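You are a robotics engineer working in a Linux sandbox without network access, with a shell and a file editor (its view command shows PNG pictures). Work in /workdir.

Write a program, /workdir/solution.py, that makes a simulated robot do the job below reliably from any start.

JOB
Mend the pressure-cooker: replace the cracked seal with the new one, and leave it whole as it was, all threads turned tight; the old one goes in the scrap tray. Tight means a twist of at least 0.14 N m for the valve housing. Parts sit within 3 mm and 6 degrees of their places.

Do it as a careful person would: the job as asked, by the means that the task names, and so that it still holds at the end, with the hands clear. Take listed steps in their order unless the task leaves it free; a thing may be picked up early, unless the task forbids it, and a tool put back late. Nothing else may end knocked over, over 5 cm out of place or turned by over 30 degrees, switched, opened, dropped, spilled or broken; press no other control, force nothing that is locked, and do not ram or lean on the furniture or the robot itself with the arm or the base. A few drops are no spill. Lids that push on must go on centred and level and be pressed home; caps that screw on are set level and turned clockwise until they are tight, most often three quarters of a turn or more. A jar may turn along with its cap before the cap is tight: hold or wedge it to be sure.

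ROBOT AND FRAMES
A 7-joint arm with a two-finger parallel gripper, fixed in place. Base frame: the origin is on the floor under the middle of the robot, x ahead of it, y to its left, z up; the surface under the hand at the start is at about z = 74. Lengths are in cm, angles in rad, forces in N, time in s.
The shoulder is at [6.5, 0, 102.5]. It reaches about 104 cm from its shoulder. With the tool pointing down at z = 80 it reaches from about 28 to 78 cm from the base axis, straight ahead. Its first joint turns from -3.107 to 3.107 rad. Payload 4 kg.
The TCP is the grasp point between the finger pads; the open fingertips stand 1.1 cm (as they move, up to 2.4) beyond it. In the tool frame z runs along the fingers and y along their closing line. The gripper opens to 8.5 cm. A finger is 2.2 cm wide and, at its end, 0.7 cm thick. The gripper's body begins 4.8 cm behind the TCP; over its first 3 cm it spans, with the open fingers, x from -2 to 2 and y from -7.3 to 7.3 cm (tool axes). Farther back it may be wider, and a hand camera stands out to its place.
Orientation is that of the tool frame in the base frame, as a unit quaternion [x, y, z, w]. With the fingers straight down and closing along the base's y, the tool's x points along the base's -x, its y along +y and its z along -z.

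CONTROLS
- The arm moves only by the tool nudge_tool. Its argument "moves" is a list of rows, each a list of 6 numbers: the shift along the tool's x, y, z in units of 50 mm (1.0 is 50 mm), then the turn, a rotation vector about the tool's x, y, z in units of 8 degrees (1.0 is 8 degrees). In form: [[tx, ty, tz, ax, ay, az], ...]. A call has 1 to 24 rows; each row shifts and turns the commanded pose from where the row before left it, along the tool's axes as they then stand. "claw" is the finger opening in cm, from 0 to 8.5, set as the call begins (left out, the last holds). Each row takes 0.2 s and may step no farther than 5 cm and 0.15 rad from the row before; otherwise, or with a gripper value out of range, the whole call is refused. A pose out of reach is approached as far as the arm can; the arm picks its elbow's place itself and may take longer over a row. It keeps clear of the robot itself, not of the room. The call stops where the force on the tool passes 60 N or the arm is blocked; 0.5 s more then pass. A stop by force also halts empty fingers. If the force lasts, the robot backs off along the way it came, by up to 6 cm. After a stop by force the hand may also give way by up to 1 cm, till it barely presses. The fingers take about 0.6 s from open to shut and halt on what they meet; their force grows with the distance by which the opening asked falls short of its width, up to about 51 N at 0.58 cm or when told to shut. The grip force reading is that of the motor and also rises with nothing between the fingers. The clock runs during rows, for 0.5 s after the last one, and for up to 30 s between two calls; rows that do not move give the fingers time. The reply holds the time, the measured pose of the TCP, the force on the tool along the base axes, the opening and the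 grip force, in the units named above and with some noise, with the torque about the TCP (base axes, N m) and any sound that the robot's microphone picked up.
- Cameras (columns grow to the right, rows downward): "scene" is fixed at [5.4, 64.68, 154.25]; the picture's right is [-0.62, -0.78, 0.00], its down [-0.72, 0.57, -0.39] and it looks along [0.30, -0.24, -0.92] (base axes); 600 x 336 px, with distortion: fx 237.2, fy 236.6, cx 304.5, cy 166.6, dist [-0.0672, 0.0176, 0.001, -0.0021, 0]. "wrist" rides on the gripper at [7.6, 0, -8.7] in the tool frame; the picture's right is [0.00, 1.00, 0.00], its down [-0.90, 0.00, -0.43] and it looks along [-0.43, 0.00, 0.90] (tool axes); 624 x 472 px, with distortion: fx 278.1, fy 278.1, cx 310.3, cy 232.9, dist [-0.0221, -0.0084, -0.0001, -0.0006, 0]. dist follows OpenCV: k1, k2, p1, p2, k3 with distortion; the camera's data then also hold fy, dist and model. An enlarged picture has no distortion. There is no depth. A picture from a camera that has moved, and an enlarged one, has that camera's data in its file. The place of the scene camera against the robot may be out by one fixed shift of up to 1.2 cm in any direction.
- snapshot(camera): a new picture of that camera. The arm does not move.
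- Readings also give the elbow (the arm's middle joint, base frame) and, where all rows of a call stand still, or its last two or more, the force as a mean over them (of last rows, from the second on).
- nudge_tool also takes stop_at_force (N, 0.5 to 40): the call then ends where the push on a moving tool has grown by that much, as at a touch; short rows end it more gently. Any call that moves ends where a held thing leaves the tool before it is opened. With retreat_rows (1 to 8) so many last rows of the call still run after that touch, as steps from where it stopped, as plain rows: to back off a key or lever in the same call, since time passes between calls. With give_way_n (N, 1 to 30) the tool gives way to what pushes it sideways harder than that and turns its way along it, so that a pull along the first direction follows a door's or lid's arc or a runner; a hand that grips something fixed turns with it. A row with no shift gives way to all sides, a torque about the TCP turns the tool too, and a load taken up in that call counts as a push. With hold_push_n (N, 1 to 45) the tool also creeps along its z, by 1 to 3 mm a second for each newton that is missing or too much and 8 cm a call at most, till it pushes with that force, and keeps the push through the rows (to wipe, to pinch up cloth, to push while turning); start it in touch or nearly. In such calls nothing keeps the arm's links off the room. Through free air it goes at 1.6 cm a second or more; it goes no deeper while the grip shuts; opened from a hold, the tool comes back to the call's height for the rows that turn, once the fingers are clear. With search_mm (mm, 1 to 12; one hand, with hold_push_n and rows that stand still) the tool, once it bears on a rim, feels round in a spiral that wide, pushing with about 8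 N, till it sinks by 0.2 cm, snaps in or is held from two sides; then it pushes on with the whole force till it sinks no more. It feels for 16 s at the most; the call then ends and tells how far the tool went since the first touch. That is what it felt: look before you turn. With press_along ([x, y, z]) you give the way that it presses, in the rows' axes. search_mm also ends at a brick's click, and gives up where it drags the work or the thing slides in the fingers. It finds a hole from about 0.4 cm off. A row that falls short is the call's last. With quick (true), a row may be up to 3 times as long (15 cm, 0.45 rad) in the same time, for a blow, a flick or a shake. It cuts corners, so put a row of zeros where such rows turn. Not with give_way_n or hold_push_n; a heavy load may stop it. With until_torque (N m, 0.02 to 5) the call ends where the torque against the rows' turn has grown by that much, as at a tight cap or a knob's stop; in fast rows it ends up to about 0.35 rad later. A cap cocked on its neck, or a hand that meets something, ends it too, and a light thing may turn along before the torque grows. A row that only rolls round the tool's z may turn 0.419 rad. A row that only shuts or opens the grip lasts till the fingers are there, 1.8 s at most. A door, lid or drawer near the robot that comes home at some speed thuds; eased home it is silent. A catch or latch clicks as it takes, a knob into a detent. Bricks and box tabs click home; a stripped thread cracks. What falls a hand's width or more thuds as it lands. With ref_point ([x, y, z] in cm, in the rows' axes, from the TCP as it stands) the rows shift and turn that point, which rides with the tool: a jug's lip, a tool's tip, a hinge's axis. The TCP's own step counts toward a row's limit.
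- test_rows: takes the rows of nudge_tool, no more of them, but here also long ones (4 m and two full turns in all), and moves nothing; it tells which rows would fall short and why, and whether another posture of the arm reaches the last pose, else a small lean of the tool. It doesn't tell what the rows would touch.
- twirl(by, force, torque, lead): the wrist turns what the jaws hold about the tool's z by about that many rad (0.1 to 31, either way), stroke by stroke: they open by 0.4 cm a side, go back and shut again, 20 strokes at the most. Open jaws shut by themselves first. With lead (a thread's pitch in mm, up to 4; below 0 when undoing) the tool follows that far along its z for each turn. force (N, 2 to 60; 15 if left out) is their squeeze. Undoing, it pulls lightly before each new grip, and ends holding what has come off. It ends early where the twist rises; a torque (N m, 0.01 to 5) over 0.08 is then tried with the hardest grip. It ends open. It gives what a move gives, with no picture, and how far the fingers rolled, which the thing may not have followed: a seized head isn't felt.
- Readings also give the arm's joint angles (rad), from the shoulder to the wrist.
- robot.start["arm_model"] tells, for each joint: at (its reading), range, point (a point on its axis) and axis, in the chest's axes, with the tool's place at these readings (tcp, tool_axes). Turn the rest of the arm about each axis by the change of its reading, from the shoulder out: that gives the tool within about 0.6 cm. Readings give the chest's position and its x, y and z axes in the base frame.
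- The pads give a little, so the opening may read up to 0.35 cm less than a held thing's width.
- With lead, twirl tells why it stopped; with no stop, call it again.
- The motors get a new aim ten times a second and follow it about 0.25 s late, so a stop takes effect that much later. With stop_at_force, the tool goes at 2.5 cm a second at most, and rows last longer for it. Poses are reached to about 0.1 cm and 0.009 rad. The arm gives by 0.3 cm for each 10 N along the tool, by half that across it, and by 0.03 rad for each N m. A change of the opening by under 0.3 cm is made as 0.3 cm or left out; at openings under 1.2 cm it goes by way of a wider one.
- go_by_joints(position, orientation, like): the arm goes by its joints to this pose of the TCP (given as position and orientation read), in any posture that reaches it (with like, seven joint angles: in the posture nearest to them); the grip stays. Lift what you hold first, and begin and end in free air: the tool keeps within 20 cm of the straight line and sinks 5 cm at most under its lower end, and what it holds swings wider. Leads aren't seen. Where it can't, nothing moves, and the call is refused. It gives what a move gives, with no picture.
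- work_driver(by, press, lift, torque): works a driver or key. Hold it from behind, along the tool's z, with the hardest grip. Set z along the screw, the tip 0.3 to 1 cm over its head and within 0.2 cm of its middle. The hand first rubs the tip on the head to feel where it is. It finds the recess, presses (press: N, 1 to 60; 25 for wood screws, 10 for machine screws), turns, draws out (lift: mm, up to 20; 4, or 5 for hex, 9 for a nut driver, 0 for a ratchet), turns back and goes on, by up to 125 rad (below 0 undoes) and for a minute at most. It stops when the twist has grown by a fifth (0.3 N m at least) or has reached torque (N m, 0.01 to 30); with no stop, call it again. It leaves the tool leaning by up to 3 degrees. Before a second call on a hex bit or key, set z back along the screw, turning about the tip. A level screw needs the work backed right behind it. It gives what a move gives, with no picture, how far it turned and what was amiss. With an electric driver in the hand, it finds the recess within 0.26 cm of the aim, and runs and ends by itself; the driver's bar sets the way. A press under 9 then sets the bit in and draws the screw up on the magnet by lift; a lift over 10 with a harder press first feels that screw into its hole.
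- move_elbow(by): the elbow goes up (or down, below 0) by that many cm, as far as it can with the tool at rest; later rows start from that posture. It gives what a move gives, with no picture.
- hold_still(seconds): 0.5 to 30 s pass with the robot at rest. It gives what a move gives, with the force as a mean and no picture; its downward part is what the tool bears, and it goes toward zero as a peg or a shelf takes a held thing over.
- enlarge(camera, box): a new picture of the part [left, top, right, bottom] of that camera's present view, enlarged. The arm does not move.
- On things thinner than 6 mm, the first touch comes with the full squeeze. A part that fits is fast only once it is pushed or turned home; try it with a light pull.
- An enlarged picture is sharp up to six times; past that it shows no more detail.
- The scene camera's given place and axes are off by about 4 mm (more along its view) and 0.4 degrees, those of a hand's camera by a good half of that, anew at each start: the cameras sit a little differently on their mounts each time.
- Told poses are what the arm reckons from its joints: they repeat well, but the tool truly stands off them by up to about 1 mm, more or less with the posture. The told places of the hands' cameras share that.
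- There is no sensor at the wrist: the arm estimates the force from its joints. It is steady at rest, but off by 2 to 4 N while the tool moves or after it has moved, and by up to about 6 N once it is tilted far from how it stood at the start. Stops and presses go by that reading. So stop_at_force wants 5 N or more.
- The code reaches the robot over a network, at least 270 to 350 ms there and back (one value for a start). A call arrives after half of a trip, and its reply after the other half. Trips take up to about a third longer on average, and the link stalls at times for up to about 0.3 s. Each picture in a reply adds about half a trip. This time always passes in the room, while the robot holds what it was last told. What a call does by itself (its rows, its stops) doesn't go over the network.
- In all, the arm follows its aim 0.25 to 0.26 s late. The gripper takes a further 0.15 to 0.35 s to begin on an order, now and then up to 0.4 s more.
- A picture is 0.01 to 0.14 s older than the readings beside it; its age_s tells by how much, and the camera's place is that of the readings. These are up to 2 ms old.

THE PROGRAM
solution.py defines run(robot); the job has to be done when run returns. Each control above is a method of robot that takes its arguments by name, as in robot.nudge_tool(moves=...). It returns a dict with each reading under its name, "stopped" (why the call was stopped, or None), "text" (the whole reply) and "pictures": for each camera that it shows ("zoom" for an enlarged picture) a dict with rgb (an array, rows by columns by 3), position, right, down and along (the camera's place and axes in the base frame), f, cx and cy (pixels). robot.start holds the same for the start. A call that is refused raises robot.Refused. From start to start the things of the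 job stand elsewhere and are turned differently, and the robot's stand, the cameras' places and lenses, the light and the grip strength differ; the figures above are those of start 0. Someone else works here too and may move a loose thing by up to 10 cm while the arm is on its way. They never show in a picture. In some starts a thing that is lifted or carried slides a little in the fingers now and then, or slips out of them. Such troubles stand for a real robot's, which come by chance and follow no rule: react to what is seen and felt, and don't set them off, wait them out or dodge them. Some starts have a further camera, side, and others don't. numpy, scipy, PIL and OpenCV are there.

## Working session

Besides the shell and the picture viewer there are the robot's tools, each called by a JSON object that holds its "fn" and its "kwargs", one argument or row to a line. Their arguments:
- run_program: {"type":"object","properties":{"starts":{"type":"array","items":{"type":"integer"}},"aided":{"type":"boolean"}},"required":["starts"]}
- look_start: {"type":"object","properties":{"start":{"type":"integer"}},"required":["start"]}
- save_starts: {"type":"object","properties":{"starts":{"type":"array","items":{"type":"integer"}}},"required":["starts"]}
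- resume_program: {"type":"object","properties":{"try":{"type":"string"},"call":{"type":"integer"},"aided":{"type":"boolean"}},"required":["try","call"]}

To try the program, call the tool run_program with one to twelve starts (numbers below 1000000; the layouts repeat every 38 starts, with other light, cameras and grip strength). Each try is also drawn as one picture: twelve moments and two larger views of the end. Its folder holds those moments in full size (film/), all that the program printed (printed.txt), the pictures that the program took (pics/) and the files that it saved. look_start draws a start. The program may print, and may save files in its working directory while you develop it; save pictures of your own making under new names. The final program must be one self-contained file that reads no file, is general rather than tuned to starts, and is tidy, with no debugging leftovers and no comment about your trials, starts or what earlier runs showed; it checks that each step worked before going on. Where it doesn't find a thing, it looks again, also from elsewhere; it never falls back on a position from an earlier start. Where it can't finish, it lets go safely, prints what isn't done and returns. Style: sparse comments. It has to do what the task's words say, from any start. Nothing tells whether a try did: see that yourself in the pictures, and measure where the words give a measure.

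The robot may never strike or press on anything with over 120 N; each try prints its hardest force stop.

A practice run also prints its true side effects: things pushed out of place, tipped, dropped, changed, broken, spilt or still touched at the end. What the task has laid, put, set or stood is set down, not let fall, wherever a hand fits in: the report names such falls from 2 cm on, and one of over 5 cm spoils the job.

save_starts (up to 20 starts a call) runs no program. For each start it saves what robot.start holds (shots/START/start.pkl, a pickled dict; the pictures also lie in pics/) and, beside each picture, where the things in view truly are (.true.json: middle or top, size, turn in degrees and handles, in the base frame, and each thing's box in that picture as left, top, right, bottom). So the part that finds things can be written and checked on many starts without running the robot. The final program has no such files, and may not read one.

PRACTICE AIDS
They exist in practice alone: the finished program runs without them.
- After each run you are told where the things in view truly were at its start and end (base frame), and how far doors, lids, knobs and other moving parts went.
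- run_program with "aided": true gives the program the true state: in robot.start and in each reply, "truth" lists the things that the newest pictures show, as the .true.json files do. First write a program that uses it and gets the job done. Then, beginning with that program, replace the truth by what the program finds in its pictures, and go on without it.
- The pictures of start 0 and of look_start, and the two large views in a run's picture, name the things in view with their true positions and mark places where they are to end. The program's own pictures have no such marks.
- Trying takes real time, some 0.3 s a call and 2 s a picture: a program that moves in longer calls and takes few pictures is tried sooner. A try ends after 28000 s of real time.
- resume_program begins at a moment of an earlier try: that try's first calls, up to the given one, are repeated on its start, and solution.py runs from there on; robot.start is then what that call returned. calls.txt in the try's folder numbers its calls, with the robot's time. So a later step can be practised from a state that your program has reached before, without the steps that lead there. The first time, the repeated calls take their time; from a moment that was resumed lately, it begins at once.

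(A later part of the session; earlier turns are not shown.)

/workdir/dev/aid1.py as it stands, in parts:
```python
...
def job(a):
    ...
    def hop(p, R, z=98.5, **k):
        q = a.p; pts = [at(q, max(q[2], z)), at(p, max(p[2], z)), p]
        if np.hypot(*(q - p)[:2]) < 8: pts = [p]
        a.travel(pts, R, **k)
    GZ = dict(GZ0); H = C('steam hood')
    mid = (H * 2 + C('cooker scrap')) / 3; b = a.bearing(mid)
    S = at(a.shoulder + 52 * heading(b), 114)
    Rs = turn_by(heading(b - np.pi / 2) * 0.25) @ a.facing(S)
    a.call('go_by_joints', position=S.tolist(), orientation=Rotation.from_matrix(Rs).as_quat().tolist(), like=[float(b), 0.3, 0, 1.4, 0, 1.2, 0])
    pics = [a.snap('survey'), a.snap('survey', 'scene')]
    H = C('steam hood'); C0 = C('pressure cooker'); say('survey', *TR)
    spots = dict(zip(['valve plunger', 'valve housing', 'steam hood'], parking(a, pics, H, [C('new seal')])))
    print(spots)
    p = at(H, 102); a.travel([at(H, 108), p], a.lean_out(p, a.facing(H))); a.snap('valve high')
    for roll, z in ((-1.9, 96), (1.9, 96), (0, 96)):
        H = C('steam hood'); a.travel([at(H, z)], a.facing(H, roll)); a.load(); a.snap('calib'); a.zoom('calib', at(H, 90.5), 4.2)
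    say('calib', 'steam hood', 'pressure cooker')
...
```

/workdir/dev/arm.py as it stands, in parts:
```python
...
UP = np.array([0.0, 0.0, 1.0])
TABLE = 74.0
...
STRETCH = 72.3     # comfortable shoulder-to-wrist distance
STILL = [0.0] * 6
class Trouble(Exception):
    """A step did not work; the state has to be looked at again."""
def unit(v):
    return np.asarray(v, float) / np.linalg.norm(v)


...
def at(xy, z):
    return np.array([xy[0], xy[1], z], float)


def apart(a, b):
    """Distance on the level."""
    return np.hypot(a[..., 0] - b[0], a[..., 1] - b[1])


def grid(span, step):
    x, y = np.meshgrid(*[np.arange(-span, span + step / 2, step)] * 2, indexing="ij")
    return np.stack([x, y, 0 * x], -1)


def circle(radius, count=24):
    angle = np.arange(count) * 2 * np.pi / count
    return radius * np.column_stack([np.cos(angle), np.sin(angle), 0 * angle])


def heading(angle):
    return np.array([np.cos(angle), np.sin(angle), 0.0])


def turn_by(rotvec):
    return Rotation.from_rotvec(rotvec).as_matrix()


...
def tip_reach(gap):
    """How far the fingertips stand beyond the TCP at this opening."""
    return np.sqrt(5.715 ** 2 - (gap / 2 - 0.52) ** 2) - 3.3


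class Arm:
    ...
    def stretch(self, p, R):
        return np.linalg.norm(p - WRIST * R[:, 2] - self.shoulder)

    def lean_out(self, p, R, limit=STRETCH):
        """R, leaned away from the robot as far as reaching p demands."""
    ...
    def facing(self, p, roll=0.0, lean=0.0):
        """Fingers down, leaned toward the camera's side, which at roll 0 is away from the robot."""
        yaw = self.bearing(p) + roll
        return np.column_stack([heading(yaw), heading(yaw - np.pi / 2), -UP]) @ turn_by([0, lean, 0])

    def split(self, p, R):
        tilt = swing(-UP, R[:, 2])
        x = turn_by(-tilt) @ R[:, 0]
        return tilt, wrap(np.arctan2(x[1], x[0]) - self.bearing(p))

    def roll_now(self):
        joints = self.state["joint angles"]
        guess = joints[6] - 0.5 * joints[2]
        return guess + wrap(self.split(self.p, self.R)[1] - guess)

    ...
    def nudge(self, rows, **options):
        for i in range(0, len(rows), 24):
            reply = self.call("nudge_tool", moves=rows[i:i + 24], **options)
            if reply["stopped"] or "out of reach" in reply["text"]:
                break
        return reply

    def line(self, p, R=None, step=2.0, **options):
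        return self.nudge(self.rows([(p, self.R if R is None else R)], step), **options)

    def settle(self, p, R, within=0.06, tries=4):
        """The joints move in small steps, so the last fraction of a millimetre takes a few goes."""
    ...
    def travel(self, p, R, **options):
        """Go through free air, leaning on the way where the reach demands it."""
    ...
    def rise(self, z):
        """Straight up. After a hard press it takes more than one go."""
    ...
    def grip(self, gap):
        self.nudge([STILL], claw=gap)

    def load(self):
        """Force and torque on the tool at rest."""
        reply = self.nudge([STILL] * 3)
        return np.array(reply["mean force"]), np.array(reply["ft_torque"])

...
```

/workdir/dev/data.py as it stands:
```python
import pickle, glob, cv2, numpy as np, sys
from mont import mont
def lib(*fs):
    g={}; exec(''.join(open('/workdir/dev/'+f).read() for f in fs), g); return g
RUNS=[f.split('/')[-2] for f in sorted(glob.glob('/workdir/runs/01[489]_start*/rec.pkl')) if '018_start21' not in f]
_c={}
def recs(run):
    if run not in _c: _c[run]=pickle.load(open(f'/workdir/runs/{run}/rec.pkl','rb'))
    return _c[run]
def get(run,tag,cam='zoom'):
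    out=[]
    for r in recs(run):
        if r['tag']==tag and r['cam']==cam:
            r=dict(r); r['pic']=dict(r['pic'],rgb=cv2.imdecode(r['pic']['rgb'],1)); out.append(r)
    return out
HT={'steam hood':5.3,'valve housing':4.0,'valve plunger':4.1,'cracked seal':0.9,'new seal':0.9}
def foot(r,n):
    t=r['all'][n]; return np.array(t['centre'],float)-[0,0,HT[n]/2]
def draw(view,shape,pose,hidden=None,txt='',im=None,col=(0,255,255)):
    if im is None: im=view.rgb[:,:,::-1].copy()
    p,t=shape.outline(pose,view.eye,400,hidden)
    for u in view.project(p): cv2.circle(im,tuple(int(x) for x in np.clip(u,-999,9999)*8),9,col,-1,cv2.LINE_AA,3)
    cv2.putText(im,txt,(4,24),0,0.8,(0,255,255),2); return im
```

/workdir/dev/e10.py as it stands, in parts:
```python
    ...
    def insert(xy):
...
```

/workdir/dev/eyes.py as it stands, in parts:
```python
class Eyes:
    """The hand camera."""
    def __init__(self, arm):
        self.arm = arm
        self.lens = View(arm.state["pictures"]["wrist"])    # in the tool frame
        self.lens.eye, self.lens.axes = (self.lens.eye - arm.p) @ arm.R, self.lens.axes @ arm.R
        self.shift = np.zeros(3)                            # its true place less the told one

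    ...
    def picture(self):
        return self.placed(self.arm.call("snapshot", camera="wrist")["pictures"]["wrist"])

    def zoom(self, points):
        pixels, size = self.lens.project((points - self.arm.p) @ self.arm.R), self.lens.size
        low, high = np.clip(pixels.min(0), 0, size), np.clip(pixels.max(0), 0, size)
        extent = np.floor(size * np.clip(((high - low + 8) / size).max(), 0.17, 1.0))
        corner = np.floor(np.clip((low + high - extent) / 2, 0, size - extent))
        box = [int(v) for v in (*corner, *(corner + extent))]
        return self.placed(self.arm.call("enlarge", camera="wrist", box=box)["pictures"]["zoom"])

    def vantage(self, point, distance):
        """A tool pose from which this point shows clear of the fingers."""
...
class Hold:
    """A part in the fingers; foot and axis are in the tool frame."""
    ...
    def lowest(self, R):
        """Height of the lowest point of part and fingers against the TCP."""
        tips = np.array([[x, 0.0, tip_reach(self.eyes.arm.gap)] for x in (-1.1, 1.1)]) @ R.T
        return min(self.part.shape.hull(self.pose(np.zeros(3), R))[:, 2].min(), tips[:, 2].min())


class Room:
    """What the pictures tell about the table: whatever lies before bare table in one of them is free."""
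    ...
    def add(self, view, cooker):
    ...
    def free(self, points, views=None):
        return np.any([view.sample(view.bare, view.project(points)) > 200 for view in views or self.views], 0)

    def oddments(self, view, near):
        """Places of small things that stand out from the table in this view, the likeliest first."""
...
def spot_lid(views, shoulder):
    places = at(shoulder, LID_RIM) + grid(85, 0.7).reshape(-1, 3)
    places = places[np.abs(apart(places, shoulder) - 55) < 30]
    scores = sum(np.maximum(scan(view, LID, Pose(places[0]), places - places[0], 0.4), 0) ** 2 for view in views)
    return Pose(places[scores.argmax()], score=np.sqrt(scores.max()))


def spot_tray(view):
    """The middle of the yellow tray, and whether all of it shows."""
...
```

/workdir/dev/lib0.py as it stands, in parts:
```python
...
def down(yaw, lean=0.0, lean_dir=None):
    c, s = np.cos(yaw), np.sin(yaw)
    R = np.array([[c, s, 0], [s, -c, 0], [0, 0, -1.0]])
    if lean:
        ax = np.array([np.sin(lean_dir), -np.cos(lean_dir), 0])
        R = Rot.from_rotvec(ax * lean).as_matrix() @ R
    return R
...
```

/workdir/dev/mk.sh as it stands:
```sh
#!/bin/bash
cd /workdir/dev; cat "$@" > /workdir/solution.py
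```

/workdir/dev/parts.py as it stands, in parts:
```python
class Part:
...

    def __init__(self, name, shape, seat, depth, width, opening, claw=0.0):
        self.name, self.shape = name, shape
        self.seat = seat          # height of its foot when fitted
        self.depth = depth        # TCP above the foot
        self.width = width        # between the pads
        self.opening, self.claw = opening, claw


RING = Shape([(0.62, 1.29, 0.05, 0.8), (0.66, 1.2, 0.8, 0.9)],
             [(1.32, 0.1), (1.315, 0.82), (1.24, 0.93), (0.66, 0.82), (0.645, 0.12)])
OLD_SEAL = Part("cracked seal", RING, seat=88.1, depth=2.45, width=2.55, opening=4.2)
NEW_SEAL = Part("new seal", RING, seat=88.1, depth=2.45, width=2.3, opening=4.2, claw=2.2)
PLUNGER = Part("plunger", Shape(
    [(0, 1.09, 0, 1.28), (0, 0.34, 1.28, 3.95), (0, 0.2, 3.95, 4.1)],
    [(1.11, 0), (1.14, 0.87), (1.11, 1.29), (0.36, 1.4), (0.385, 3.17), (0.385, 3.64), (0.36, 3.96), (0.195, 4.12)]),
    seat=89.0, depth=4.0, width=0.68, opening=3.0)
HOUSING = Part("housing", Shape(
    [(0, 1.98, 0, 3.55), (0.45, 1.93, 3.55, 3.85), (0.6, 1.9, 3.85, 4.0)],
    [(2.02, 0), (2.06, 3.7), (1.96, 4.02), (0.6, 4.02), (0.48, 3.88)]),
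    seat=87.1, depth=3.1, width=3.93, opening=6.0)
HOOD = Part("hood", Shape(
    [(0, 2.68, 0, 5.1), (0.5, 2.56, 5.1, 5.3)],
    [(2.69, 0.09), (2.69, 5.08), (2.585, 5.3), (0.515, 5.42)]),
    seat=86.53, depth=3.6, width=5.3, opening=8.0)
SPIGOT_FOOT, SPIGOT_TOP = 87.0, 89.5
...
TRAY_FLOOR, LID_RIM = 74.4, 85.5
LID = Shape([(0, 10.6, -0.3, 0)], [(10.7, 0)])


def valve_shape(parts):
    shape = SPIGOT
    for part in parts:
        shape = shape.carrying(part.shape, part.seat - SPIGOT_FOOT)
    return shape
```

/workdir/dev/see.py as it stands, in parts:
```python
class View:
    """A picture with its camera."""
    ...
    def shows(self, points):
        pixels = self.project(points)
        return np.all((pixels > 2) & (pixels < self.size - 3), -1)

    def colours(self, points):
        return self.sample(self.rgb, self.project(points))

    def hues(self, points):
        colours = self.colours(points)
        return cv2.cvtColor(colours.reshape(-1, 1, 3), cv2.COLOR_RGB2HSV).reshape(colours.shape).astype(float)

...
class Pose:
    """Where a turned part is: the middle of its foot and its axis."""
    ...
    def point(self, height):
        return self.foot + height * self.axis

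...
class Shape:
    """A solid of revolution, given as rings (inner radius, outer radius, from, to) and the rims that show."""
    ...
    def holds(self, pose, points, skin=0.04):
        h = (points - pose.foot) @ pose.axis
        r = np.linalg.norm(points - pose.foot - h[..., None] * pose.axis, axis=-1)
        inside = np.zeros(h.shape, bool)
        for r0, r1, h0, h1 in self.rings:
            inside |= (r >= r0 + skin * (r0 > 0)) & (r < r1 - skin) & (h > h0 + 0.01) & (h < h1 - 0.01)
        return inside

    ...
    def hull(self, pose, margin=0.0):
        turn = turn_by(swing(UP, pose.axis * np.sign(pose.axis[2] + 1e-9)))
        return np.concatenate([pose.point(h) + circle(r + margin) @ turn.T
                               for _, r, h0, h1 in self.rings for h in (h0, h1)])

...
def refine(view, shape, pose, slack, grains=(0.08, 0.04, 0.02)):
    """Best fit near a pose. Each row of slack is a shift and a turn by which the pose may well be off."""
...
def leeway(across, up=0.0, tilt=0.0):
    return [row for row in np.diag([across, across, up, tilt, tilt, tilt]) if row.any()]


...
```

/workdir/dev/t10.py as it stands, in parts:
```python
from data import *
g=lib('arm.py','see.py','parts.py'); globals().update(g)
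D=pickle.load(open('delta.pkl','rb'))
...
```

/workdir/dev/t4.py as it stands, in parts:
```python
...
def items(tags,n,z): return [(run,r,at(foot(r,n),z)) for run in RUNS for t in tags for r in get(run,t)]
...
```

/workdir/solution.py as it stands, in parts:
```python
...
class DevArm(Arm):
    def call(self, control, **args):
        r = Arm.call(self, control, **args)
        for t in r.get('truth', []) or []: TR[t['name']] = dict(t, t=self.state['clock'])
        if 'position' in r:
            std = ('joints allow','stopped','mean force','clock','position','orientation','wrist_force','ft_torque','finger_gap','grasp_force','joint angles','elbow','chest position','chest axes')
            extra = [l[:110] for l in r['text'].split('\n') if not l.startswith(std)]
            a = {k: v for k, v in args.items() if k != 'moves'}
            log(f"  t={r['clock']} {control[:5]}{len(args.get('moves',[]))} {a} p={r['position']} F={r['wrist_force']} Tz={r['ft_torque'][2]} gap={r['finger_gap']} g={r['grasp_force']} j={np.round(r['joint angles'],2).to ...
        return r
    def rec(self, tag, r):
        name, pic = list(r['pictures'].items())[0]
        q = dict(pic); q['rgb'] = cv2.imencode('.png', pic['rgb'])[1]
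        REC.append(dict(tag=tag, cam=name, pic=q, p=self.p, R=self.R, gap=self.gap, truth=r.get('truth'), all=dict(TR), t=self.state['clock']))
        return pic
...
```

```bash
cd /workdir/dev && cat > job.py <<'E'


class Mender:
    def __init__(self, robot):
        self.arm = Arm(robot)
        self.eyes, self.room = Eyes(self.arm), Room()
        self.valve = self.tray = self.hold = None
        self.stack = [OLD_SEAL, PLUNGER, HOUSING, HOOD]    # what is seated on the valve
        self.places = {}                                   # where the other parts were last
        self.blocked = []                                  # places where a part could not be set down
        self.done = set()

    def work(self):
        self.persist(self.find_cooker, 3)
        self.persist(self.calibrate, 4)
        self.places[NEW_SEAL] = self.persist(lambda: self.search(NEW_SEAL), 2)
        while self.stack:
            part = self.stack.pop()
            self.places[part] = Pose(at(self.valve, part.seat))
            self.persist(lambda: self.clear_away(part), 6)
        self.done.add(OLD_SEAL)
        for part in (NEW_SEAL, PLUNGER, HOUSING, HOOD):
            self.persist(lambda: self.fit(part), 7)
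            self.done.add(part)
        self.persist(self.check_scrap, 4)

    def persist(self, step, tries):
        for left in range(tries, 0, -1):
            try:
                return step()
            except Trouble as trouble:
                if left == 1:
                    raise
                print(f"Trying again: {trouble}.")
                self.back_off()

    def back_off(self):
        arm = self.arm
        if self.hold:
            part = self.hold.part
            self.places[part] = Pose(self.ground(arm.p))
            if not self.holding(part):
                self.hold = None
        if not self.hold and arm.p[2] < CLEAR and arm.state["grasp_force"] > 2.5:
            arm.grip(min(arm.gap + 1.5, 8.5))
        arm.rise(self.carry_height())

    def let_go(self):
        """Leave nothing in the hand, and the hand clear of everything."""
        for step in (self.back_off, self.put_down, self.back_off, self.put_down, lambda: self.arm.rise(104)):
            try:
                if self.hold or step != self.put_down:
                    step()
            except Trouble as trouble:
                print(f"While letting go: {trouble}.")

    # Moving about

    def carry_height(self):
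        return CLEAR - (self.hold.lowest(self.arm.R) if self.hold else -2.4)

    def hop(self, p, R, **options):
        """Up, across over the valve's top, and down."""
        arm = self.arm
        if apart(arm.p, p) > 1.5 or Rotation.from_matrix(arm.R.T @ R).magnitude() > 0.4:
            above = at(p, max(p[2], self.carry_height()))
            arm.rise(self.carry_height())
            arm.travel(above, arm.lean_out(above, R), **options)
        if np.linalg.norm(arm.p - p) > 0.4 or options:
            arm.travel(p, R, **options)

    def ground(self, p):
        r = apart(p, self.valve)
        if r < 10.7:
            return at(p, np.interp(r, *LID_PROFILE))
        return at(p, TRAY_FLOOR if self.tray is not None and apart(p, self.tray) < 4.5 else TABLE)

    def on_valve(self, pose, part):
        middle = pose.point(part.shape.height / 2)
        return apart(middle, self.valve) < 1.5 and middle[2] > SPIGOT_FOOT

    def crowding(self, p, R, part, pose):
        """How many points of the open hand may be inside something."""
        half, tip = part.opening / 2, tip_reach(part.opening)
        fingers = [(x, s * (half + 1.3), z) for x in (-1.4, 1.4) for s in (-1, 1) for z in (tip - 1, tip - 3)]
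        points = p + np.r_[fingers, HAND] @ R.T
        taken = ~self.room.free(points) & (apart(points, pose.foot) > part.shape.radius + 1.5)
        solid = (points[:, 2] < TABLE + 0.1) | (
            (apart(points, self.valve) < 11.3) & (points[:, 2] < LID_RIM + 1)) | (
            (apart(points, self.valve) < 3.5) & (points[:, 2] < CLEAR - 1.5))
        for other, place in self.places.items():
            if other is not part and other not in self.stack:
                solid |= (apart(points, place.foot) < other.shape.radius + 1) & (
                    points[:, 2] < place.foot[2] + other.shape.height + 1)
        return taken.sum() + 4 * solid.sum()

    # Looking

    def survey(self, bearing, roll=0.0):
        arm = self.arm
        p = at(arm.shoulder + 52 * heading(bearing), 114)
        R = turn_by(0.25 * heading(bearing - np.pi / 2)) @ arm.facing(p, roll)
        if self.room.views:
            arm.rise(104)
            arm.travel(p, R, **({} if self.hold else {"claw": 8.5}))
        else:
            arm.call("go_by_joints", position=p.tolist(), orientation=Rotation.from_matrix(R).as_quat().tolist(),
                     like=[float(bearing), 0.3, 0.0, 1.4, 0.0, 1.2, 0.0])
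        arm.grip(arm.gap) if False else None
        arm.nudge([STILL])
        view = self.eyes.picture()
        lid = spot_lid([view], arm.shoulder)
        if lid.score > 0.6:
            lid = refine(view, LID, lid, leeway(0.4), grains=(0.3, 0.15))
            if self.valve is None or apart(lid.foot, self.valve) > 1.5:
                self.valve = at(lid.foot, 0)
        tray, whole = spot_tray(view)
        if whole or self.tray is None:
            self.tray = tray
        self.room.add(view, p if self.valve is None else self.valve)
        return view, lid.score > 0.6

    def survey_round(self, near):
        bearing = self.arm.bearing(near)
        for aside in (0.0, -0.45, 0.45, -0.9, 0.9):
            yield self.survey(bearing + aside)

    def find_cooker(self):
        cameras = self.arm.robot.start["pictures"]
        fixed = [View(self.arm.call("snapshot", camera=name)["pictures"][name]) for name in cameras if name != "wrist"]
        near = spot_lid(fixed, self.arm.shoulder).foot if self.valve is None else self.valve
        if not any(found for _, found in self.survey_round(near)):
            raise Trouble("the cooker is not to be seen")
        for view in fixed:
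            self.room.add(view, self.valve)

    def calibrate(self):
        """Find the camera's true place on the hand from three views of the hood."""
        arm, equations, seen = self.arm, [], []
        self.eyes.shift = np.zeros(3)
        for roll in (-1.9, 1.9, 0.0):
            p, guess = at(self.valve, 96), Pose(at(self.valve, HOOD.seat))
            self.hop(p, arm.lean_out(p, arm.facing(p, roll), STRETCH + 0.7))
            arm.nudge([STILL] * 2)
            view = self.eyes.zoom(HOOD.shape.hull(guess, 1.8))
            rough = best_fit(view, HOOD.shape, [Pose(guess.foot + z * UP) for z in (0, -0.4, 0.4)], 1.6,
                             leeway(0.15, 0.2))
            pose = refine(view, HOOD.shape, rough, leeway(0.05, 0.1), grains=(0.04, 0.02))
            if pose.score < GOOD:
                self.find_cooker()
                raise Trouble("the hood is not where it seemed")
            equations.append(np.hstack([-view.R, np.eye(3)[:, :2]]))
            seen.append(pose.foot - HOOD.seat * UP)
            if len(seen) == 1:
                self.valve = at(pose.foot, 0)
        equations, seen = np.vstack(equations), np.concatenate(seen)
        solution = np.linalg.lstsq(equations, seen, rcond=None)[0]
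        if np.abs(equations @ solution - seen).max() > 0.15:
            raise Trouble("the views of the hood disagree")
        self.eyes.shift, self.valve = solution[:3], at(solution[3:], 0)

    def attitudes(self, part, place):
        """The ways in which a part can have come to rest about this place."""
        shape = part.shape
        if apart(place, self.valve) < 2.0:
            axes = [UP, *(unit(UP + lean) for lean in circle(0.35, 6))]
            return [Pose(at(self.valve, z + shape.height / 2) - axis * shape.height / 2, axis)
                    for z in np.arange(part.seat, part.seat + 2.5, 0.6) for axis in axes]
        floor = self.ground(place)
        poses = [Pose(floor)]
        if shape is not RING:
            slope = part.sag
            poses.append(Pose(floor + shape.height * UP, -UP))
            for way in circle(1.0, 12):
                axis = way * np.cos(slope) - UP * np.sin(slope)
                poses.append(Pose(floor + shape.radius * np.cos(slope) * UP - way * shape.height / 2, axis))
        return poses

    def examine(self, part, guesses, span, slack):
        """The part's pose in a close picture, or None if it is not there."""
        view = self.eyes.zoom(np.concatenate([part.shape.hull(guess, span) for guess in guesses]))
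        if self.on_valve(guesses[0], part):
            below, foot = valve_shape(self.stack), Pose(at(self.valve, SPIGOT_FOOT))
            view.blockers.append(lambda points: below.holds(foot, points))
        pose = best_fit(view, part.shape, guesses, span, slack)
        if part.shape is RING:
            face = RING.hull(pose)[:24] - pose.foot
            red, green, _ = np.median(view.colours(pose.point(0.9) + 0.75 * face), 0)
            if green > 0.95 * red or (green < 0.55 * red) != (part is NEW_SEAL):
                return None
        return pose if pose.score > GOOD else None

    def search(self, part):
        """Look for a part on the table, in the tray and on the cooker, from one side after another."""
        near = self.places[part].foot if part in self.places else self.valve
        others = [pose.foot for other, pose in self.places.items() if other is not part and other not in self.stack]
        for view, _ in self.survey_round(near):
            suspects = [(place, 1.6) for place in self.room.oddments(view, near)[:8]
                        if apart(place, self.valve) > 10.7 and all(apart(place, other) > 1.5 for other in others)]
            suspects.insert(1, (self.valve, 0.5))
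            suspects += [(self.valve + way, 4.0) for way in circle(6.5, 6)]
            suspects += [] if self.tray is None else [(self.tray, 5.5)]
            for place, span in suspects:
                if view.shows(self.ground(place)):
                    pose = self.examine(part, self.attitudes(part, place), span, leeway(0.15, 0.2, 0.08))
                    if pose:
                        return pose
        raise Trouble(f"the {part.name} is not to be seen")

    def find(self, part):
        """Hover over a part and see exactly where it is."""
        guess = self.places[part]
        for _ in range(4):
            guess = self.settled(part, guess)
            p, R = self.grasp(part, guess)
            above = at(p, max(p[2] + 2.5, 96)) if self.on_valve(guess, part) else p + 6 * UP
            self.hop(above, R, claw=part.opening)
            self.arm.nudge([STILL])
            pose = self.examine(part, [guess], 1.5, self.freedom(part, guess))
            if pose and apart(pose.foot, guess.foot) < 0.8:
                self.places[part] = pose
                return pose
            guess = pose or self.examine(part, self.attitudes(part, guess.foot), 2.0, leeway(0.15, 0.2, 0.08))
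            guess = self.places[part] = guess or self.search(part)
        raise Trouble(f"the {part.name} does not show clearly")

    def settled(self, part, pose):
        """A part that seems to stand on the table or in the tray does so exactly."""
        floor = self.ground(pose.foot)
        if pose.tilt < 0.25 and floor[2] < LID_RIM and abs(pose.foot[2] - floor[2]) < 1.0:
            return Pose(at(pose.point(part.shape.height / 2), floor[2]))
        return pose

    def freedom(self, part, pose):
        known = pose.tilt < 1e-3 and pose.foot[2] in (TABLE, TRAY_FLOOR, part.seat)
        return leeway(0.1) if known else leeway(0.1, 0.15, 0.06)

    def sight_valve(self, height):
        """With a part in hand, see where the valve is from a little way back."""
        arm, shape = self.arm, valve_shape(self.stack)
        for _ in range(3):
            back = self.valve - 3.0 * heading(arm.bearing(self.valve))
            p, R = self.carrying_to(at(back, height))
            self.hop(p, R)
            arm.nudge([STILL])
            guess = Pose(at(self.valve, SPIGOT_FOOT))
            view = self.eyes.zoom(shape.hull(guess, 1.0))
            held = self.hold.pose(view.p, view.R)
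            view.blockers.append(lambda points: self.hold.part.shape.holds(held, points))
            pose = best_fit(view, shape, [guess], 1.2, leeway(0.1))
            if pose.score < GOOD - 0.1:
                self.find_cooker()
                continue
            self.valve = at(pose.foot, 0)
            if apart(pose.foot, guess.foot) < 0.6:
                return
        raise Trouble("the valve does not look as it should")

    def sight_tray(self):
        for attempt in range(4):
            if self.tray is None or attempt == 2:
                self.tray = None
                if not any(self.tray is not None for _ in self.survey_round(self.valve)):
                    break
            self.hop(*self.eyes.vantage(self.tray, 32))
            tray, whole = spot_tray(self.eyes.picture())
            self.tray = tray
            if whole:
                return
        raise Trouble("the scrap tray is not to be seen")

    # Taking and putting

    def grasp(self, part, pose):
        """The tool pose for gripping a part, turned so that the hand has room."""
        arm, mounted = self.arm, self.on_valve(pose, part)
        tips = part.depth - tip_reach(part.width)
        bite = (part.shape.height - tips) / 2
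        # Pulling upward far out takes more than the shoulder has, unless the hand leans outward.
        limit = 60 if mounted and part.shape in (RING, HOOD.shape) else STRETCH
        over_valve = at(self.valve, CLEAR - 1.3 + part.depth)
        options = []
        for roll in [0.0] if mounted else np.arange(-2.0, 2.1, 0.4):
            for lean in np.arange(0, 0.7, 0.02):
                R = arm.facing(pose.foot, roll, lean)
                p = (pose.point(tips + bite) + (0.5 if mounted else 1.1) * np.sin(lean) * UP
                     - (tip_reach(part.width) - bite) * R[:, 2])
                if (arm.stretch(p, R) < limit and arm.stretch(p + 6 * UP, R) < STRETCH + 0.7
                        and arm.stretch(over_valve, arm.facing(over_valve, 0, lean)) < STRETCH + 0.7):
                    cost = 0 if mounted else self.crowding(p, R, part, pose) + 4 * abs(roll) + 10 * lean
                    options.append((cost, roll, p, R))
                    break
        if not options:
            raise Trouble(f"the {part.name} is out of reach")
        return min(options, key=lambda option: option[:2])[2:]

    def holding(self, part):
        return abs(self.arm.gap - part.width) < 0.4 and self.arm.state["grasp_force"] > 2.5

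    def follow(self):
        """Make sure of the held part, and of how it sits in the fingers."""
        part = self.hold.part
        if not self.holding(part):
            raise Trouble(f"the {part.name} has slipped out")
        return self.hold.follow()

    def reach_round(self, part, pose):
        """Bring the open fingers round a part and see that it is still there."""
        p, R = self.grasp(part, pose)
        self.hop(at(p, self.arm.p[2]), R)
        if self.arm.line(p, R, step=0.5, stop_at_force=12)["stopped"]:
            raise Trouble(f"something is in the way of the {part.name}")
        self.arm.settle(p, R, 0.1)
        seen = self.examine(part, [pose], 0.6, self.freedom(part, pose))
        if not seen:
            raise Trouble(f"the {part.name} is not between the fingers")
        if apart(seen.foot, pose.foot) > 0.15:
            self.arm.settle(p + seen.foot - pose.foot, R, 0.1)
        self.places[part] = seen
        return seen

    def take(self, part, pose):
        arm, mounted = self.arm, self.on_valve(pose, part)
        pose = self.reach_round(part, pose)
        if mounted and pose.tilt < 1e-3:
            self.valve = at(pose.foot, 0)
        if mounted and part is HOUSING:
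            pose = self.unscrew(pose)
        else:
            weight = arm.load()[0][2]
            arm.grip(part.claw if not mounted else min(part.claw, 1.9))
            if not self.holding(part):
                arm.grip(part.opening)
                raise Trouble(f"the fingers missed the {part.name}")
        self.hold = Hold(part, pose, self.eyes)
        start = arm.p
        if mounted and part is not HOUSING:
            arm.line(start + 1.5 * UP, step=0.15)
            if arm.load()[0][2] < weight - 9 or arm.p[2] < start[2] + 0.8:
                arm.line(start, step=0.3, stop_at_force=30)
                arm.grip(part.opening)
                self.hold = None
                raise Trouble(f"the {part.name} does not come off")
        arm.rise(self.carry_height() if mounted else start[2] + 3)
        self.follow()

    def carrying_to(self, foot):
        """The tool pose that stands the held part upright with its foot here."""
        arm, hold = self.arm, self.hold
        R = arm.facing(foot, lean=np.arctan2(-hold.axis[0], -hold.axis[2]) * -1)
        return foot - hold.pose(np.zeros(3), R).foot, R

    def lower(self, height, spare=0.8):
        """Let the held part down till it bears. Returns how far above that height it is then."""
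        arm, hold = self.arm, self.hold
        for _ in range(2):
            arm.line(at(arm.p, height - spare - hold.lowest(arm.R)), step=0.3, stop_at_force=6)
            self.follow()
            above = arm.p[2] + hold.lowest(arm.R) - height
            if above < 0.3:
                break
        return above

    def release(self, clear):
        arm, part = self.arm, self.hold.part
        self.places[part] = self.hold.pose(arm.p, arm.R)
        arm.grip(min(part.opening, arm.gap + 1.6))
        self.hold = None
        arm.rise(arm.p[2] + clear)

    def free_spot(self, part):
        """A roomy place on the table, near the cooker and in easy reach."""
        cells = at(self.valve, TABLE) + grid(60, 1.0)
        room = ndimage.distance_transform_edt(self.room.free(cells))
        away, reach = apart(cells, self.valve), apart(cells, self.arm.shoulder)
        short = [10 - room, 21 - away, reach - 64, 39 - reach]
        short += [11 - apart(cells, pose.foot) for other, pose in self.places.items()
                  if other is not part and other not in self.stack]
        short += [8 - apart(cells, place) for place in self.blocked]
        cost = away + 10 * np.maximum(short, 0).sum(0) + 1000 * (room < 4)
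        return cells.reshape(-1, 3)[cost.argmin()]

    def put_down(self):
        arm, part = self.arm, self.hold.part
        if part is OLD_SEAL:
            self.sight_tray()
        spot = self.tray if part is OLD_SEAL else self.free_spot(part)
        p, R = self.carrying_to(spot)
        R = arm.lean_out(p + 3 * UP, R)
        p = at(spot - self.hold.pose(np.zeros(3), R).foot, spot[2] - self.hold.lowest(R))
        self.hop(p + 3 * UP, R)
        self.follow()
        arm.line(at(p, spot[2] + 0.7 - self.hold.lowest(R)), R, step=0.5, stop_at_force=10)
        if self.lower(spot[2]) > 1.2:
            self.blocked.append(spot)
            raise Trouble(f"the {part.name} met something above the table")
        self.release(6)
        self.places[part] = Pose(at(self.places[part].foot, spot[2]))

    def clear_away(self, part):
        """Bring a part from wherever it is to stand on the table, or the cracked seal into the tray."""
        for _ in range(4):
            if self.hold:
                self.put_down()
            pose = self.find(part)
            if part is OLD_SEAL and self.in_tray(pose):
                return pose
            if part is not OLD_SEAL and pose.tilt < 0.1 and pose.foot[2] < TRAY_FLOOR + 0.3:
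                return pose
            self.take(part, pose)
        raise Trouble(f"the {part.name} does not stay where it is put")

    def in_tray(self, pose):
        if pose.foot[2] > TRAY_FLOOR + 1:
            return False
        around = at(pose.foot, TRAY_FLOOR) + circle(2.2)
        hue, colour, _ = self.eyes.zoom(around).hues(around).T
        return np.mean((np.abs(hue - 26) < 10) & (colour > 90)) > 0.6

    def check_scrap(self):
        if self.hold is None:
            self.hop(*self.eyes.vantage(self.places[OLD_SEAL].foot, 34))
            pose = self.examine(OLD_SEAL, [self.places[OLD_SEAL]], 2.0, leeway(0.1, 0.1))
            if pose and self.in_tray(pose):
                return
        self.done.discard(OLD_SEAL)
        self.clear_away(OLD_SEAL)
        self.done.add(OLD_SEAL)

    # The valve

    def regrip(self, roll):
        """Open, swing the wrist back, and take the housing again."""
        arm = self.arm
        arm.grip(5.2)
        arm.roll(arm.roll_now() - roll)
        arm.settle(at(self.valve, 90.4), arm.facing(self.valve, roll))
        arm.grip(0)
        if not self.holding(HOUSING):
            arm.grip(HOUSING.opening)
            raise Trouble("the fingers missed the housing")

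    def unscrew(self, pose):
        arm, height = self.arm, pose.foot[2]
        for _ in range(12):
            self.regrip(-STROKE / 2)
            arm.roll(-STROKE, lead=PITCH)
            height = min(height + PITCH * STROKE / (2 * np.pi), THREAD_START + 0.1)
            if height > THREAD_START - 0.05:
                start = arm.p
                if not arm.line(start + 1.2 * UP, step=0.2, stop_at_force=7)["stopped"]:
                    return Pose(at(self.valve, height + arm.p[2] - start[2]))
                arm.line(start)
        arm.grip(HOUSING.opening)
        raise Trouble("the housing does not come undone")

    def screw(self):
        arm, turned = self.arm, 0.0
        for _ in range(9):
            self.regrip(STROKE / 2)
            idle = arm.load()[1][2]
            for _ in range(3):
                before = arm.roll_now()
                reply = arm.roll(before + STROKE / 2, rate=0.24 if turned < 13 else 0.12, lead=PITCH, until_torque=0.35)
                turned += before - arm.roll_now()
                if not reply["stopped"] or arm.roll_now() < 0.3 - STROKE / 2:
                    break
                if idle - arm.load()[1][2] > 0.25:
                    arm.grip(HOUSING.opening)
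                    arm.rise(96)
                    return
        arm.grip(HOUSING.opening)
        raise Trouble("the housing does not get tight")

    def press(self, gap, top, force):
        """Push straight down with the fingertips. Returns the height at which they came to bear."""
        arm = self.arm
        p = at(self.valve, top + tip_reach(gap) + 0.35)
        R = arm.lean_out(p, arm.facing(p), STRETCH + 0.9)
        arm.line(p + 0.5 * UP, R, claw=gap)
        arm.settle(p, R)
        for push in (12, force):
            # The arm gives way outward under load; pressing a little inward makes up for it.
            arm.nudge([STILL] * 8, hold_push_n=push, press_along=[-0.15, 0.0, 1.0])
        height = arm.p[2] - tip_reach(gap)
        arm.rise(96)
        return height

    def offer(self, part, rest):
        """Carry the held part to the valve and let it down to where it rests by itself."""
        arm, top = self.arm, SPIGOT_FOOT + valve_shape(self.stack).height
        self.sight_valve(max(top + 1.5, 92.5))
        for height in (top + 1.5, top + 0.4):
            if not self.follow() or abs(self.hold.slide) > 0.9:
                raise Trouble(f"the {part.name} has shifted in the fingers")
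            p, R = self.carrying_to(at(self.valve, height))
            arm.line(p, R)
        arm.settle(p, R, 0.05)
        if part is NEW_SEAL:
            self.follow()
            arm.line(self.carrying_to(at(self.valve, rest))[0], R, stop_at_force=8)
        elif self.lower(rest) > 0.35:
            raise Trouble(f"the {part.name} does not go down onto the valve")

    def fit(self, part):
        arm = self.arm
        if self.hold is None or not self.hold.part is part or True:
            pose = self.clear_away(part)
        self.take(part, pose)
        self.offer(part, {NEW_SEAL: SPIGOT_TOP - 0.15, HOUSING: THREAD_START}.get(part, part.seat))
        if part is HOUSING:
            self.hold, self.places[part] = None, Pose(at(self.valve, part.seat))
            self.screw()
        else:
            self.release(3 if part is not HOOD else 5)
        if part is NEW_SEAL:
            perched = self.examine(part, [Pose(at(self.valve, SPIGOT_TOP - 0.25))], 0.5, leeway(0.1, 0.2, 0.1))
            if not perched or perched.tilt > 0.3 or apart(perched.point(0.45), self.valve) > 0.5:
                raise Trouble("the new seal does not sit on the spigot")
            if not any(self.press(1.5, perched.point(0.9)[2] + perched.tilt, 42) < part.seat + 1.2 for _ in range(2)):
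                raise Trouble("the new seal does not go home")
        if part is HOOD:
            arm.heard = ""
            for force in (42, 45):
                if "snap" not in arm.heard:
                    self.press(3.0, part.seat + part.shape.height + 0.2, force)
            if "snap" not in arm.heard:
                raise Trouble("the hood did not click")
        self.check_seat(part)
        self.stack.append(part)

    def check_seat(self, part):
        arm, seat = self.arm, Pose(at(self.valve, part.seat))
        p = at(self.valve, 96)
        arm.rise(96)
        self.hop(p, arm.lean_out(p, arm.facing(p), STRETCH + 0.7), claw=max(part.opening, 5.0))
        arm.nudge([STILL])
        pose = self.examine(part, [seat], 0.8, leeway(0.08, 0.12, 0.04))
        if not pose or pose.tilt > 0.1 or np.abs(pose.foot - seat.foot).max() > 0.3:
            raise Trouble(f"the {part.name} is not seated")
        self.places[part] = seat


def run(robot):
    mender = Mender(robot)
    try:
        mender.work()
    except Trouble as trouble:
        print(f"Stopped: {trouble}.")
    mender.let_go()
    if OLD_SEAL not in mender.done:
        print("Not done: the cracked seal is not in the scrap tray.")
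    for part in (NEW_SEAL, PLUNGER, HOUSING, HOOD):
        if part not in mender.done:
            print(f"Not done: the {part.name} has not been fitted.")
E
python3 - <<'E'
s=open('parts.py').read()
s=s.replace("opening, claw=0.0):","opening, claw=0.0, sag=0.0):").replace("        self.opening, self.claw = opening, claw\n","        self.opening, self.claw = opening, claw\n        self.sag = sag            # slope of its axis when it lies\n")
s=s.replace("width=0.68, opening=3.0)","width=0.68, opening=3.0, sag=0.24)")
s=s.replace("LID = Shape(","LID_PROFILE = ([0, 3, 10.7], [87.0, 86.9, 85.7])\nTHREAD_START, PITCH, STROKE = 87.7, 0.2, 4.6\nLID = Shape(")
s=s.replace('''

def valve_shape''','''
CLEAR = 95.0    # carried things stay above this
GOOD = 0.5      # least score of a true fit
HAND = np.array([*((x, y, z) for x in (-2.6, 2.6) for y in (-8, -5, 5, 8) for z in (-4, -7)),
                 *((x, y, z) for x in (6, 10.5) for y in (-4, 0, 4) for z in (-6.5, -9))], float)


def valve_shape''')
open('parts.py','w').write(s)
s=open('job.py').read()
s=s.replace("        arm.grip(arm.gap) if False else None\n","")
s=s.replace("""        if self.hold is None or not self.hold.part is part or True:
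            pose = self.clear_away(part)
        self.take(part, pose)
""","        self.take(part, self.clear_away(part))\n")
s=s.replace("np.arctan2(-hold.axis[0], -hold.axis[2]) * -1","np.arctan2(hold.axis[0], -hold.axis[2])")
open('job.py','w').write(s)
E
cat > hook.py <<'E'


import pickle, time, traceback
LOG = open('log.txt', 'w')
def log(*a): print(*a, file=LOG, flush=True)
TR, REC, NOW = {}, [], [0.0]
TN = {'cracked seal': 'cracked seal', 'new seal': 'new seal', 'plunger': 'valve plunger', 'housing': 'valve housing', 'hood': 'steam hood'}
def f2(v): return np.round(v, 2).tolist()
def show(x):
    if isinstance(x, Pose): return f'Pose({f2(x.foot)} tilt {np.degrees(x.tilt):.0f} s={x.score:.2f})'
    if isinstance(x, Part): return x.name
    if isinstance(x, np.ndarray): return str(f2(x)) if x.size < 5 else 'arr'
    if isinstance(x, (list, tuple)): return '[' + ','.join(show(y) for y in x[:2]) + ('..' if len(x) > 2 else '') + ']'
    if isinstance(x, float): return '%.2f' % x
    return str(x)[:40]
_call = Arm.call
def call(self, control, **args):
    r = _call(self, control, **args)
    for t in r.get('truth', []) or []: TR[t['name']] = dict(t, t=NOW[0])
    if 'position' in r:
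        NOW[0] = r['clock']
        std = ('joints allow','stopped','mean force','clock','position','orientation','wrist_force','ft_torque','finger_gap','grasp_force','joint angles','elbow','chest position','chest axes')
        extra = [l[:110] for l in r['text'].split('\n') if l and not l.startswith(std)]
        a = {k: (f2(v) if isinstance(v, float) else v) for k, v in args.items() if k not in ('moves', 'press_along', 'orientation', 'like')}
        log(f"  t={r['clock']} {control[:5]}{len(args.get('moves',[]))} {a or ''} p={r['position']} F={r['wrist_force']} Tz={r['ft_torque'][2]} gap={r['finger_gap']} g={r['grasp_force']} j={np.round(r['joint angles'],2).tolist()} {(r['stopped'] or '')[:200]} {extra or ''}")
    return r
Arm.call = call
_placed = Eyes.placed
def placed(self, picture):
    v = _placed(self, picture); v.n = len(REC)
    q = dict(picture); q['rgb'] = cv2.imencode('.jpg', picture['rgb'][:, :, ::-1], [1, 95])[1]
    REC.append(dict(pic=q, p=v.p, R=v.R, eye=v.eye.copy(), gap=self.arm.gap, t=NOW[0], fits=[], truth=dict(TR)))
    return v
Eyes.placed = placed
_best = best_fit
def best_fit(view, shape, guesses, span, slack):
    t = time.process_time(); f = _best(view, shape, guesses, span, slack)
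    REC[view.n]['fits'].append((shape.rings, shape.rims, f.foot, f.axis, f.score))
    log(f'   fit pic{view.n} n={len(guesses)} span={span} {show(f)} d={f2(f.foot - guesses[0].foot)} cpu={time.process_time() - t:.1f}')
    return f
def traced(cls, name, entry=True):
    fn = getattr(cls, name)
    def wrapper(self, *a, **k):
        if entry: log(f'# t={NOW[0]} {name}', *map(show, a))
        try: out = fn(self, *a, **k)
        except Trouble as e:
            if not getattr(e, 'logged', 0): log(f'## t={NOW[0]} TROUBLE in {name}: {e}'); e.logged = 1
            raise
        more = ''
        if name == 'examine' and out and TN[a[0].name] in TR:
            t = TR[TN[a[0].name]]; more = f"err={f2(out.point(a[0].shape.height / 2) - t['centre'])} ttilt={t.get('tilt')}"
        if name == 'calibrate': more = f'shift={f2(self.eyes.shift)} valve={f2(self.valve)}'
        if name == 'sight_valve': more = f'valve={f2(self.valve)}'
        if name == 'sight_tray': more = f'tray={f2(self.tray)}'
        if cls is Hold: more = f'slide={self.slide:.2f} foot={f2(self.foot)} axis={f2(self.axis)}'
        if name == 'grasp': out_ = [out[0], np.array(self.arm.split(*out)[1]), np.linalg.norm(self.arm.split(*out)[0])]; more = ' '.join(map(show, out_))
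        if (out is not None and name != 'grasp') or more or name == 'examine': log(f'#   {name} -> {show(out) if name != "grasp" else ""} {more}')
        return out
    setattr(cls, name, wrapper)
for n in 'find_cooker calibrate search find sight_valve sight_tray take put_down unscrew screw press offer fit check_seat check_scrap back_off survey lower clear_away'.split(): traced(Mender, n)
for n in 'examine grasp free_spot in_tray'.split(): traced(Mender, n, False)
traced(Hold, 'follow', False)
_run = run
def run(robot):
    try: _run(robot)
    except Exception: log('## CRASH', traceback.format_exc()); print('CRASH', traceback.format_exc()[-600:])
    finally: log('## END', NOW[0]); pickle.dump(REC, open('rec.pkl', 'wb'))
E
cat > dv.sh <<'E'
#!/bin/bash
cd /workdir/dev; ./mk.sh arm.py see.py parts.py eyes.py job.py hook.py "$@"; python3 -m pyflakes ../solution.py 2>/dev/null | head; python3 -c "import ast;ast.parse(open('/workdir/solution.py').read())"
E
chmod +x dv.sh; ./dv.sh; wc ../solution.py
python3 - <<'E'
import numpy as np
from data import lib
g=lib('arm.py'); globals().update(g)
class A(Arm):
    def __init__(s): s.shoulder=np.array([6,0,102.])
a=A(); R=a.facing(np.array([50,0,80.]),0,0.3); print(np.round(R,2)); ax=UP@R; print(ax, np.arctan2(ax[0],-ax[2]))
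E
```

```text
 1214  6577 55777 ../solution.py
[[ 0.96  0.    0.3 ]
 [ 0.   -1.    0.  ]
 [ 0.3   0.   -0.96]]
[ 0.29552021  0.         -0.95533649] 0.30000000000000004
```

{"fn": "run_program", "kwargs": {
  "starts": [7,21,26],
  "aided": true
}}

```text
start 7: the program ran to its end; ended at 996 s after 551 calls; force stops 0; side effects: none; picture: runs/022_start7/film.png
truly, at the start (base frame, cm): pressure cooker middle [53.0, -47.7, 81.7], turned 24.0 degrees; new seal middle [21.2, -55.6, 74.4], turned -169.0 degrees; valve plunger middle [48.5, -49.7, 91.1], turned 24.0 degrees; steam hood middle [48.5, -49.7, 89.2], turned 24.0 degrees; cooker scrap top [24.8, -71.9, 74.4], turned -48.0 degrees
truly, at the end (base frame, cm): pressure cooker middle [53.7, -49.9, 81.7], turned -11.0 degrees; valve plunger middle [48.8, -49.0, 91.1], turned -55.0 degrees; steam hood middle [48.8, -48.9, 89.2], turned 28.0 degrees; cracked seal middle [24.9, -72.0, 74.8], turned -3.0 degrees; cooker scrap top [24.8, -72.0, 74.4], turned -48.0 degrees; scrap tray middle [24.8, -72.0, 75.3], turned -48.0 degrees; leaflet middle [59.7, -84.1, 87.3], turned -131.0 degrees
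Trying again: the cracked seal is not between the fingers.
Trying again: the cracked seal is not between the fingers.
Trying again: the cracked seal is not between the fingers.
Trying again: the cracked seal is not between the fingers.
Trying again: the new seal is not between the fingers.
Trying again: the housing is not seated.
Trying again: the housing is not between the fingers.

start 21: the program ran to its end; ended at 36 s after 24 calls; force stops 0; side effects: none; picture: runs/022_start21/film.png
truly, at the start (base frame, cm): pressure cooker middle [28.6, 68.5, 81.7], turned 84.0 degrees; new seal middle [43.9, 37.1, 74.4], turned 169.0 degrees; steam hood middle [28.1, 63.6, 89.2], turned 84.0 degrees; cooker scrap top [60.6, 57.8, 74.4], turned -16.0 degrees
truly, at the end (base frame, cm): pressure cooker middle [28.6, 68.5, 81.7], turned 84.0 degrees; new seal middle [43.9, 37.1, 74.4], turned 169.0 degrees; valve plunger middle [28.1, 63.6, 91.1], turned 84.0 degrees; steam hood middle [28.1, 63.6, 89.2], turned 84.0 degrees; cooker scrap top [60.6, 57.8, 74.4], turned -16.0 degrees
Trying again: the arm did not arrive: stopped in row 1: the arm was blocked (arm near the robot's body); the commanded pose is now the measured one.
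Trying again: the arm did not arrive: stopped in row 11: the arm was blocked (arm near the robot's body); the commanded pose is now the measured one.
Stopped: the arm did not arrive: stopped in row 11: the arm was blocked (arm near the robot's body); the commanded pose is now the measured one.
Not done: the cracked seal is not in the scrap tray.
Not done: the new seal has not been fitted.
Not done: the plunger has not been fitted.
Not done: the housing has not been fitted.
Not done: the hood has not been fitted.

start 26: the program ran to its end; ended at 584 s after 342 calls; force stops 0; side effects: none; picture: runs/022_start26/film.png
truly, at the start (base frame, cm): pressure cooker middle [68.2, 16.0, 81.7], turned -12.0 degrees; new seal middle [62.3, -11.6, 74.4], turned -28.0 degrees; valve plunger middle [63.3, 17.0, 91.1], turned -12.0 degrees; steam hood middle [63.3, 17.0, 89.2], turned -12.0 degrees; cooker scrap top [78.0, -15.5, 74.4], turned -66.0 degrees
truly, at the end (base frame, cm): pressure cooker middle [67.8, 15.8, 81.7], turned -11.0 degrees; steam hood middle [62.9, 16.8, 89.2], turned -34.0 degrees; cracked seal middle [78.1, -15.6, 74.8], turned -40.0 degrees; cooker scrap top [78.1, -15.5, 74.4], turned -66.0 degrees; scrap tray middle [78.1, -15.5, 75.3], turned -66.0 degrees; leaflet middle [103.1, 9.2, 87.3], turned -86.0 degrees
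```

```bash
cd /workdir && cat > dev/hl.sh <<'E'
#!/bin/bash
# hl.sh run t0 t1 : high-level log
awk -v a=$2 -v b=$3 '{if (match($0,/t=[0-9.]+/) && ($1=="#"||$1=="##"||$1~/^t=/)) t=substr($0,RSTART+2,RLENGTH-2)+0} t>=a && t<=b && !/^  t=/' /workdir/runs/$1/log.txt | sed 's/, /,/g' | cut -c1-${4:-150}
E
cat > dev/lg.sh <<'E'
#!/bin/bash
# lg.sh run t0 t1 : all lines
awk -v a=$2 -v b=$3 '{if (match($0,/t=[0-9.]+/) && ($1=="#"||$1=="##"||$1~/^t=/)) t=substr($0,RSTART+2,RLENGTH-2)+0} t>=a && t<=b' /workdir/runs/$1/log.txt | sed 's/ j=\[[^]]*\]//; s/stop_at_force/saf/; s/the force on the tool changed.*/F/; s/, /,/g' | cut -c1-${4:-160}
E
chmod +x dev/hl.sh; head -22 runs/022_start21/log.txt | cut -c1-230; dev/hl.sh 022_start7 160 260
```

```text
# t=0.0 find_cooker
# t=0.0 survey 1.23
  t=4.0 go_by0 {'position': [23.416534059109516, 48.99301899951355, 114.0]} p=[4.18, 39.66, 106.05] F=[0.9, 0.5, 1.7] Tz=0.02 gap=8.51 g=0.1 j=[1.61, 0.23, 0.0, 1.55, -0.01, 1.39, 1.42] the arm was blocked (arm near the robot's bo
  t=5.0 nudge1  p=[4.16, 39.64, 106.06] F=[0.9, 0.5, 1.7] Tz=0.04 gap=8.51 g=0.0 j=[1.61, 0.23, 0.0, 1.55, -0.01, 1.39, 1.42]  ['stops so far: 1']
#   survey -> [<<run_path>.View object at 0x7f097ad7be1,False] 
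# t=5.0 survey 0.78
  t=7.1 nudge24 {'claw': 8.5} p=[4.16, 39.64, 106.07] F=[1.8, 1.0, 2.1] Tz=0.08 gap=8.51 g=0.1 j=[1.61, 0.23, 0.0, 1.55, -0.01, 1.39, 1.42] stopped in row 1: the arm was blocked (arm near the robot's body); the commanded pose is n
## t=7.1 TROUBLE in survey: the arm did not arrive: stopped in row 1: the arm was blocked (arm near the robot's body); the commanded pose is now the measured one
# t=7.1 back_off
# t=7.1 find_cooker
# t=7.1 survey 1.23
  t=13.3 nudge14 {'claw': 8.5} p=[23.48, 49.01, 113.98] F=[-0.8, -1.5, -0.6] Tz=-0.19 gap=8.51 g=0.0 j=[1.39, 0.31, 0.25, 1.22, -0.1, 1.38, 0.08]  ['stops so far: 2']
  t=14.3 nudge1  p=[23.43, 48.99, 113.98] F=[-0.4, -1.2, -0.4] Tz=0.09 gap=8.51 g=0.1 j=[1.39, 0.31, 0.25, 1.22, -0.09, 1.37, 0.07]  ['stops so far: 2']
#   survey -> [<<run_path>.View object at 0x7f097ad4bbd,False] 
# t=14.3 survey 0.78
  t=17.9 nudge8 {'claw': 8.5} p=[43.02, 36.58, 113.94] F=[0.0, 1.3, 0.4] Tz=0.1 gap=8.51 g=0.1 j=[1.05, 0.32, 0.42, 1.22, -0.17, 1.38, 0.13]  ['stops so far: 2']
  t=18.9 nudge1  p=[43.01, 36.57, 114.05] F=[0.1, 0.8, -0.3] Tz=-0.06 gap=8.51 g=0.1 j=[1.05, 0.32, 0.42, 1.22, -0.16, 1.39, 0.13]  ['stops so far: 2']
#   survey -> [<<run_path>.View object at 0x7f097ad4abe,False] 
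# t=18.9 survey 1.68
  t=23.0 nudge16 {'claw': 8.5} p=[19.02, 45.23, 113.92] F=[0.4, 1.8, 0.5] Tz=-0.04 gap=8.51 g=0.0 j=[1.44, 0.2, 0.19, 1.36, -0.04, 1.35, 0.04] stopped in row 11: the arm was blocked (arm near the robot's body); the commanded pose 
## t=23.0 TROUBLE in survey: the arm did not arrive: stopped in row 11: the arm was blocked (arm near the robot's body); the commanded pose is now the measured one
# t=23.0 back_off
#   unscrew -> Pose([48.4,-49.38,88.97] tilt 0 s=0.00) 
#   follow -> True slide=0.00 foot=[-0.03,-0.0,2.71] axis=[-0.0,0.0,-1.0]
# t=193.9 put_down
#   free_spot -> [29.4,-40.38,74.0] 
#   follow -> True slide=0.00 foot=[-0.03,-0.0,2.71] axis=[-0.0,0.0,-1.0]
# t=203.9 lower 74.00
#   follow -> True slide=0.00 foot=[-0.03,-0.0,2.71] axis=[-0.0,0.0,-1.0]
#   lower -> -0.01 
# t=210.0 find housing
#   grasp ->  [29.41,-40.37,77.1] -0.4 0.00
   fit pic22 n=1 span=1.5 Pose([29.48,-40.27,74.0] tilt 0 s=0.72) d=[0.08,0.11,0.0] cpu=0.2
# t=217.4 clear_away plunger
# t=217.4 find plunger
#   grasp ->  [48.4,-49.38,93.0] 0.0 0.00
   fit pic23 n=1 span=1.5 Pose([48.38,-49.36,89.0] tilt 0 s=0.79) d=[-0.01,0.02,0.0] cpu=0.1
# t=225.7 take plunger Pose([48.38,-49.36,89.0] tilt 0 s=0.79)
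#   grasp ->  [48.38,-49.36,93.0] 0.0 0.00
   fit pic24 n=1 span=0.6 Pose([48.35,-49.28,89.0] tilt 0 s=0.78) d=[-0.03,0.08,0.0] cpu=0.1
#   follow -> True slide=0.00 foot=[-0.08,-0.0,3.93] axis=[-0.0,-0.0,-1.0]
# t=239.5 put_down
#   free_spot -> [37.35,-31.28,74.0] 
#   follow -> True slide=0.00 foot=[-0.08,-0.0,3.93] axis=[-0.0,-0.0,-1.0]
# t=247.2 lower 74.00
#   follow -> True slide=0.00 foot=[-0.08,-0.0,3.93] axis=[-0.0,-0.0,-1.0]
#   lower -> -0.02 
# t=252.9 find plunger
#   grasp ->  [37.27,-31.3,78.0] 0.8 0.00
```

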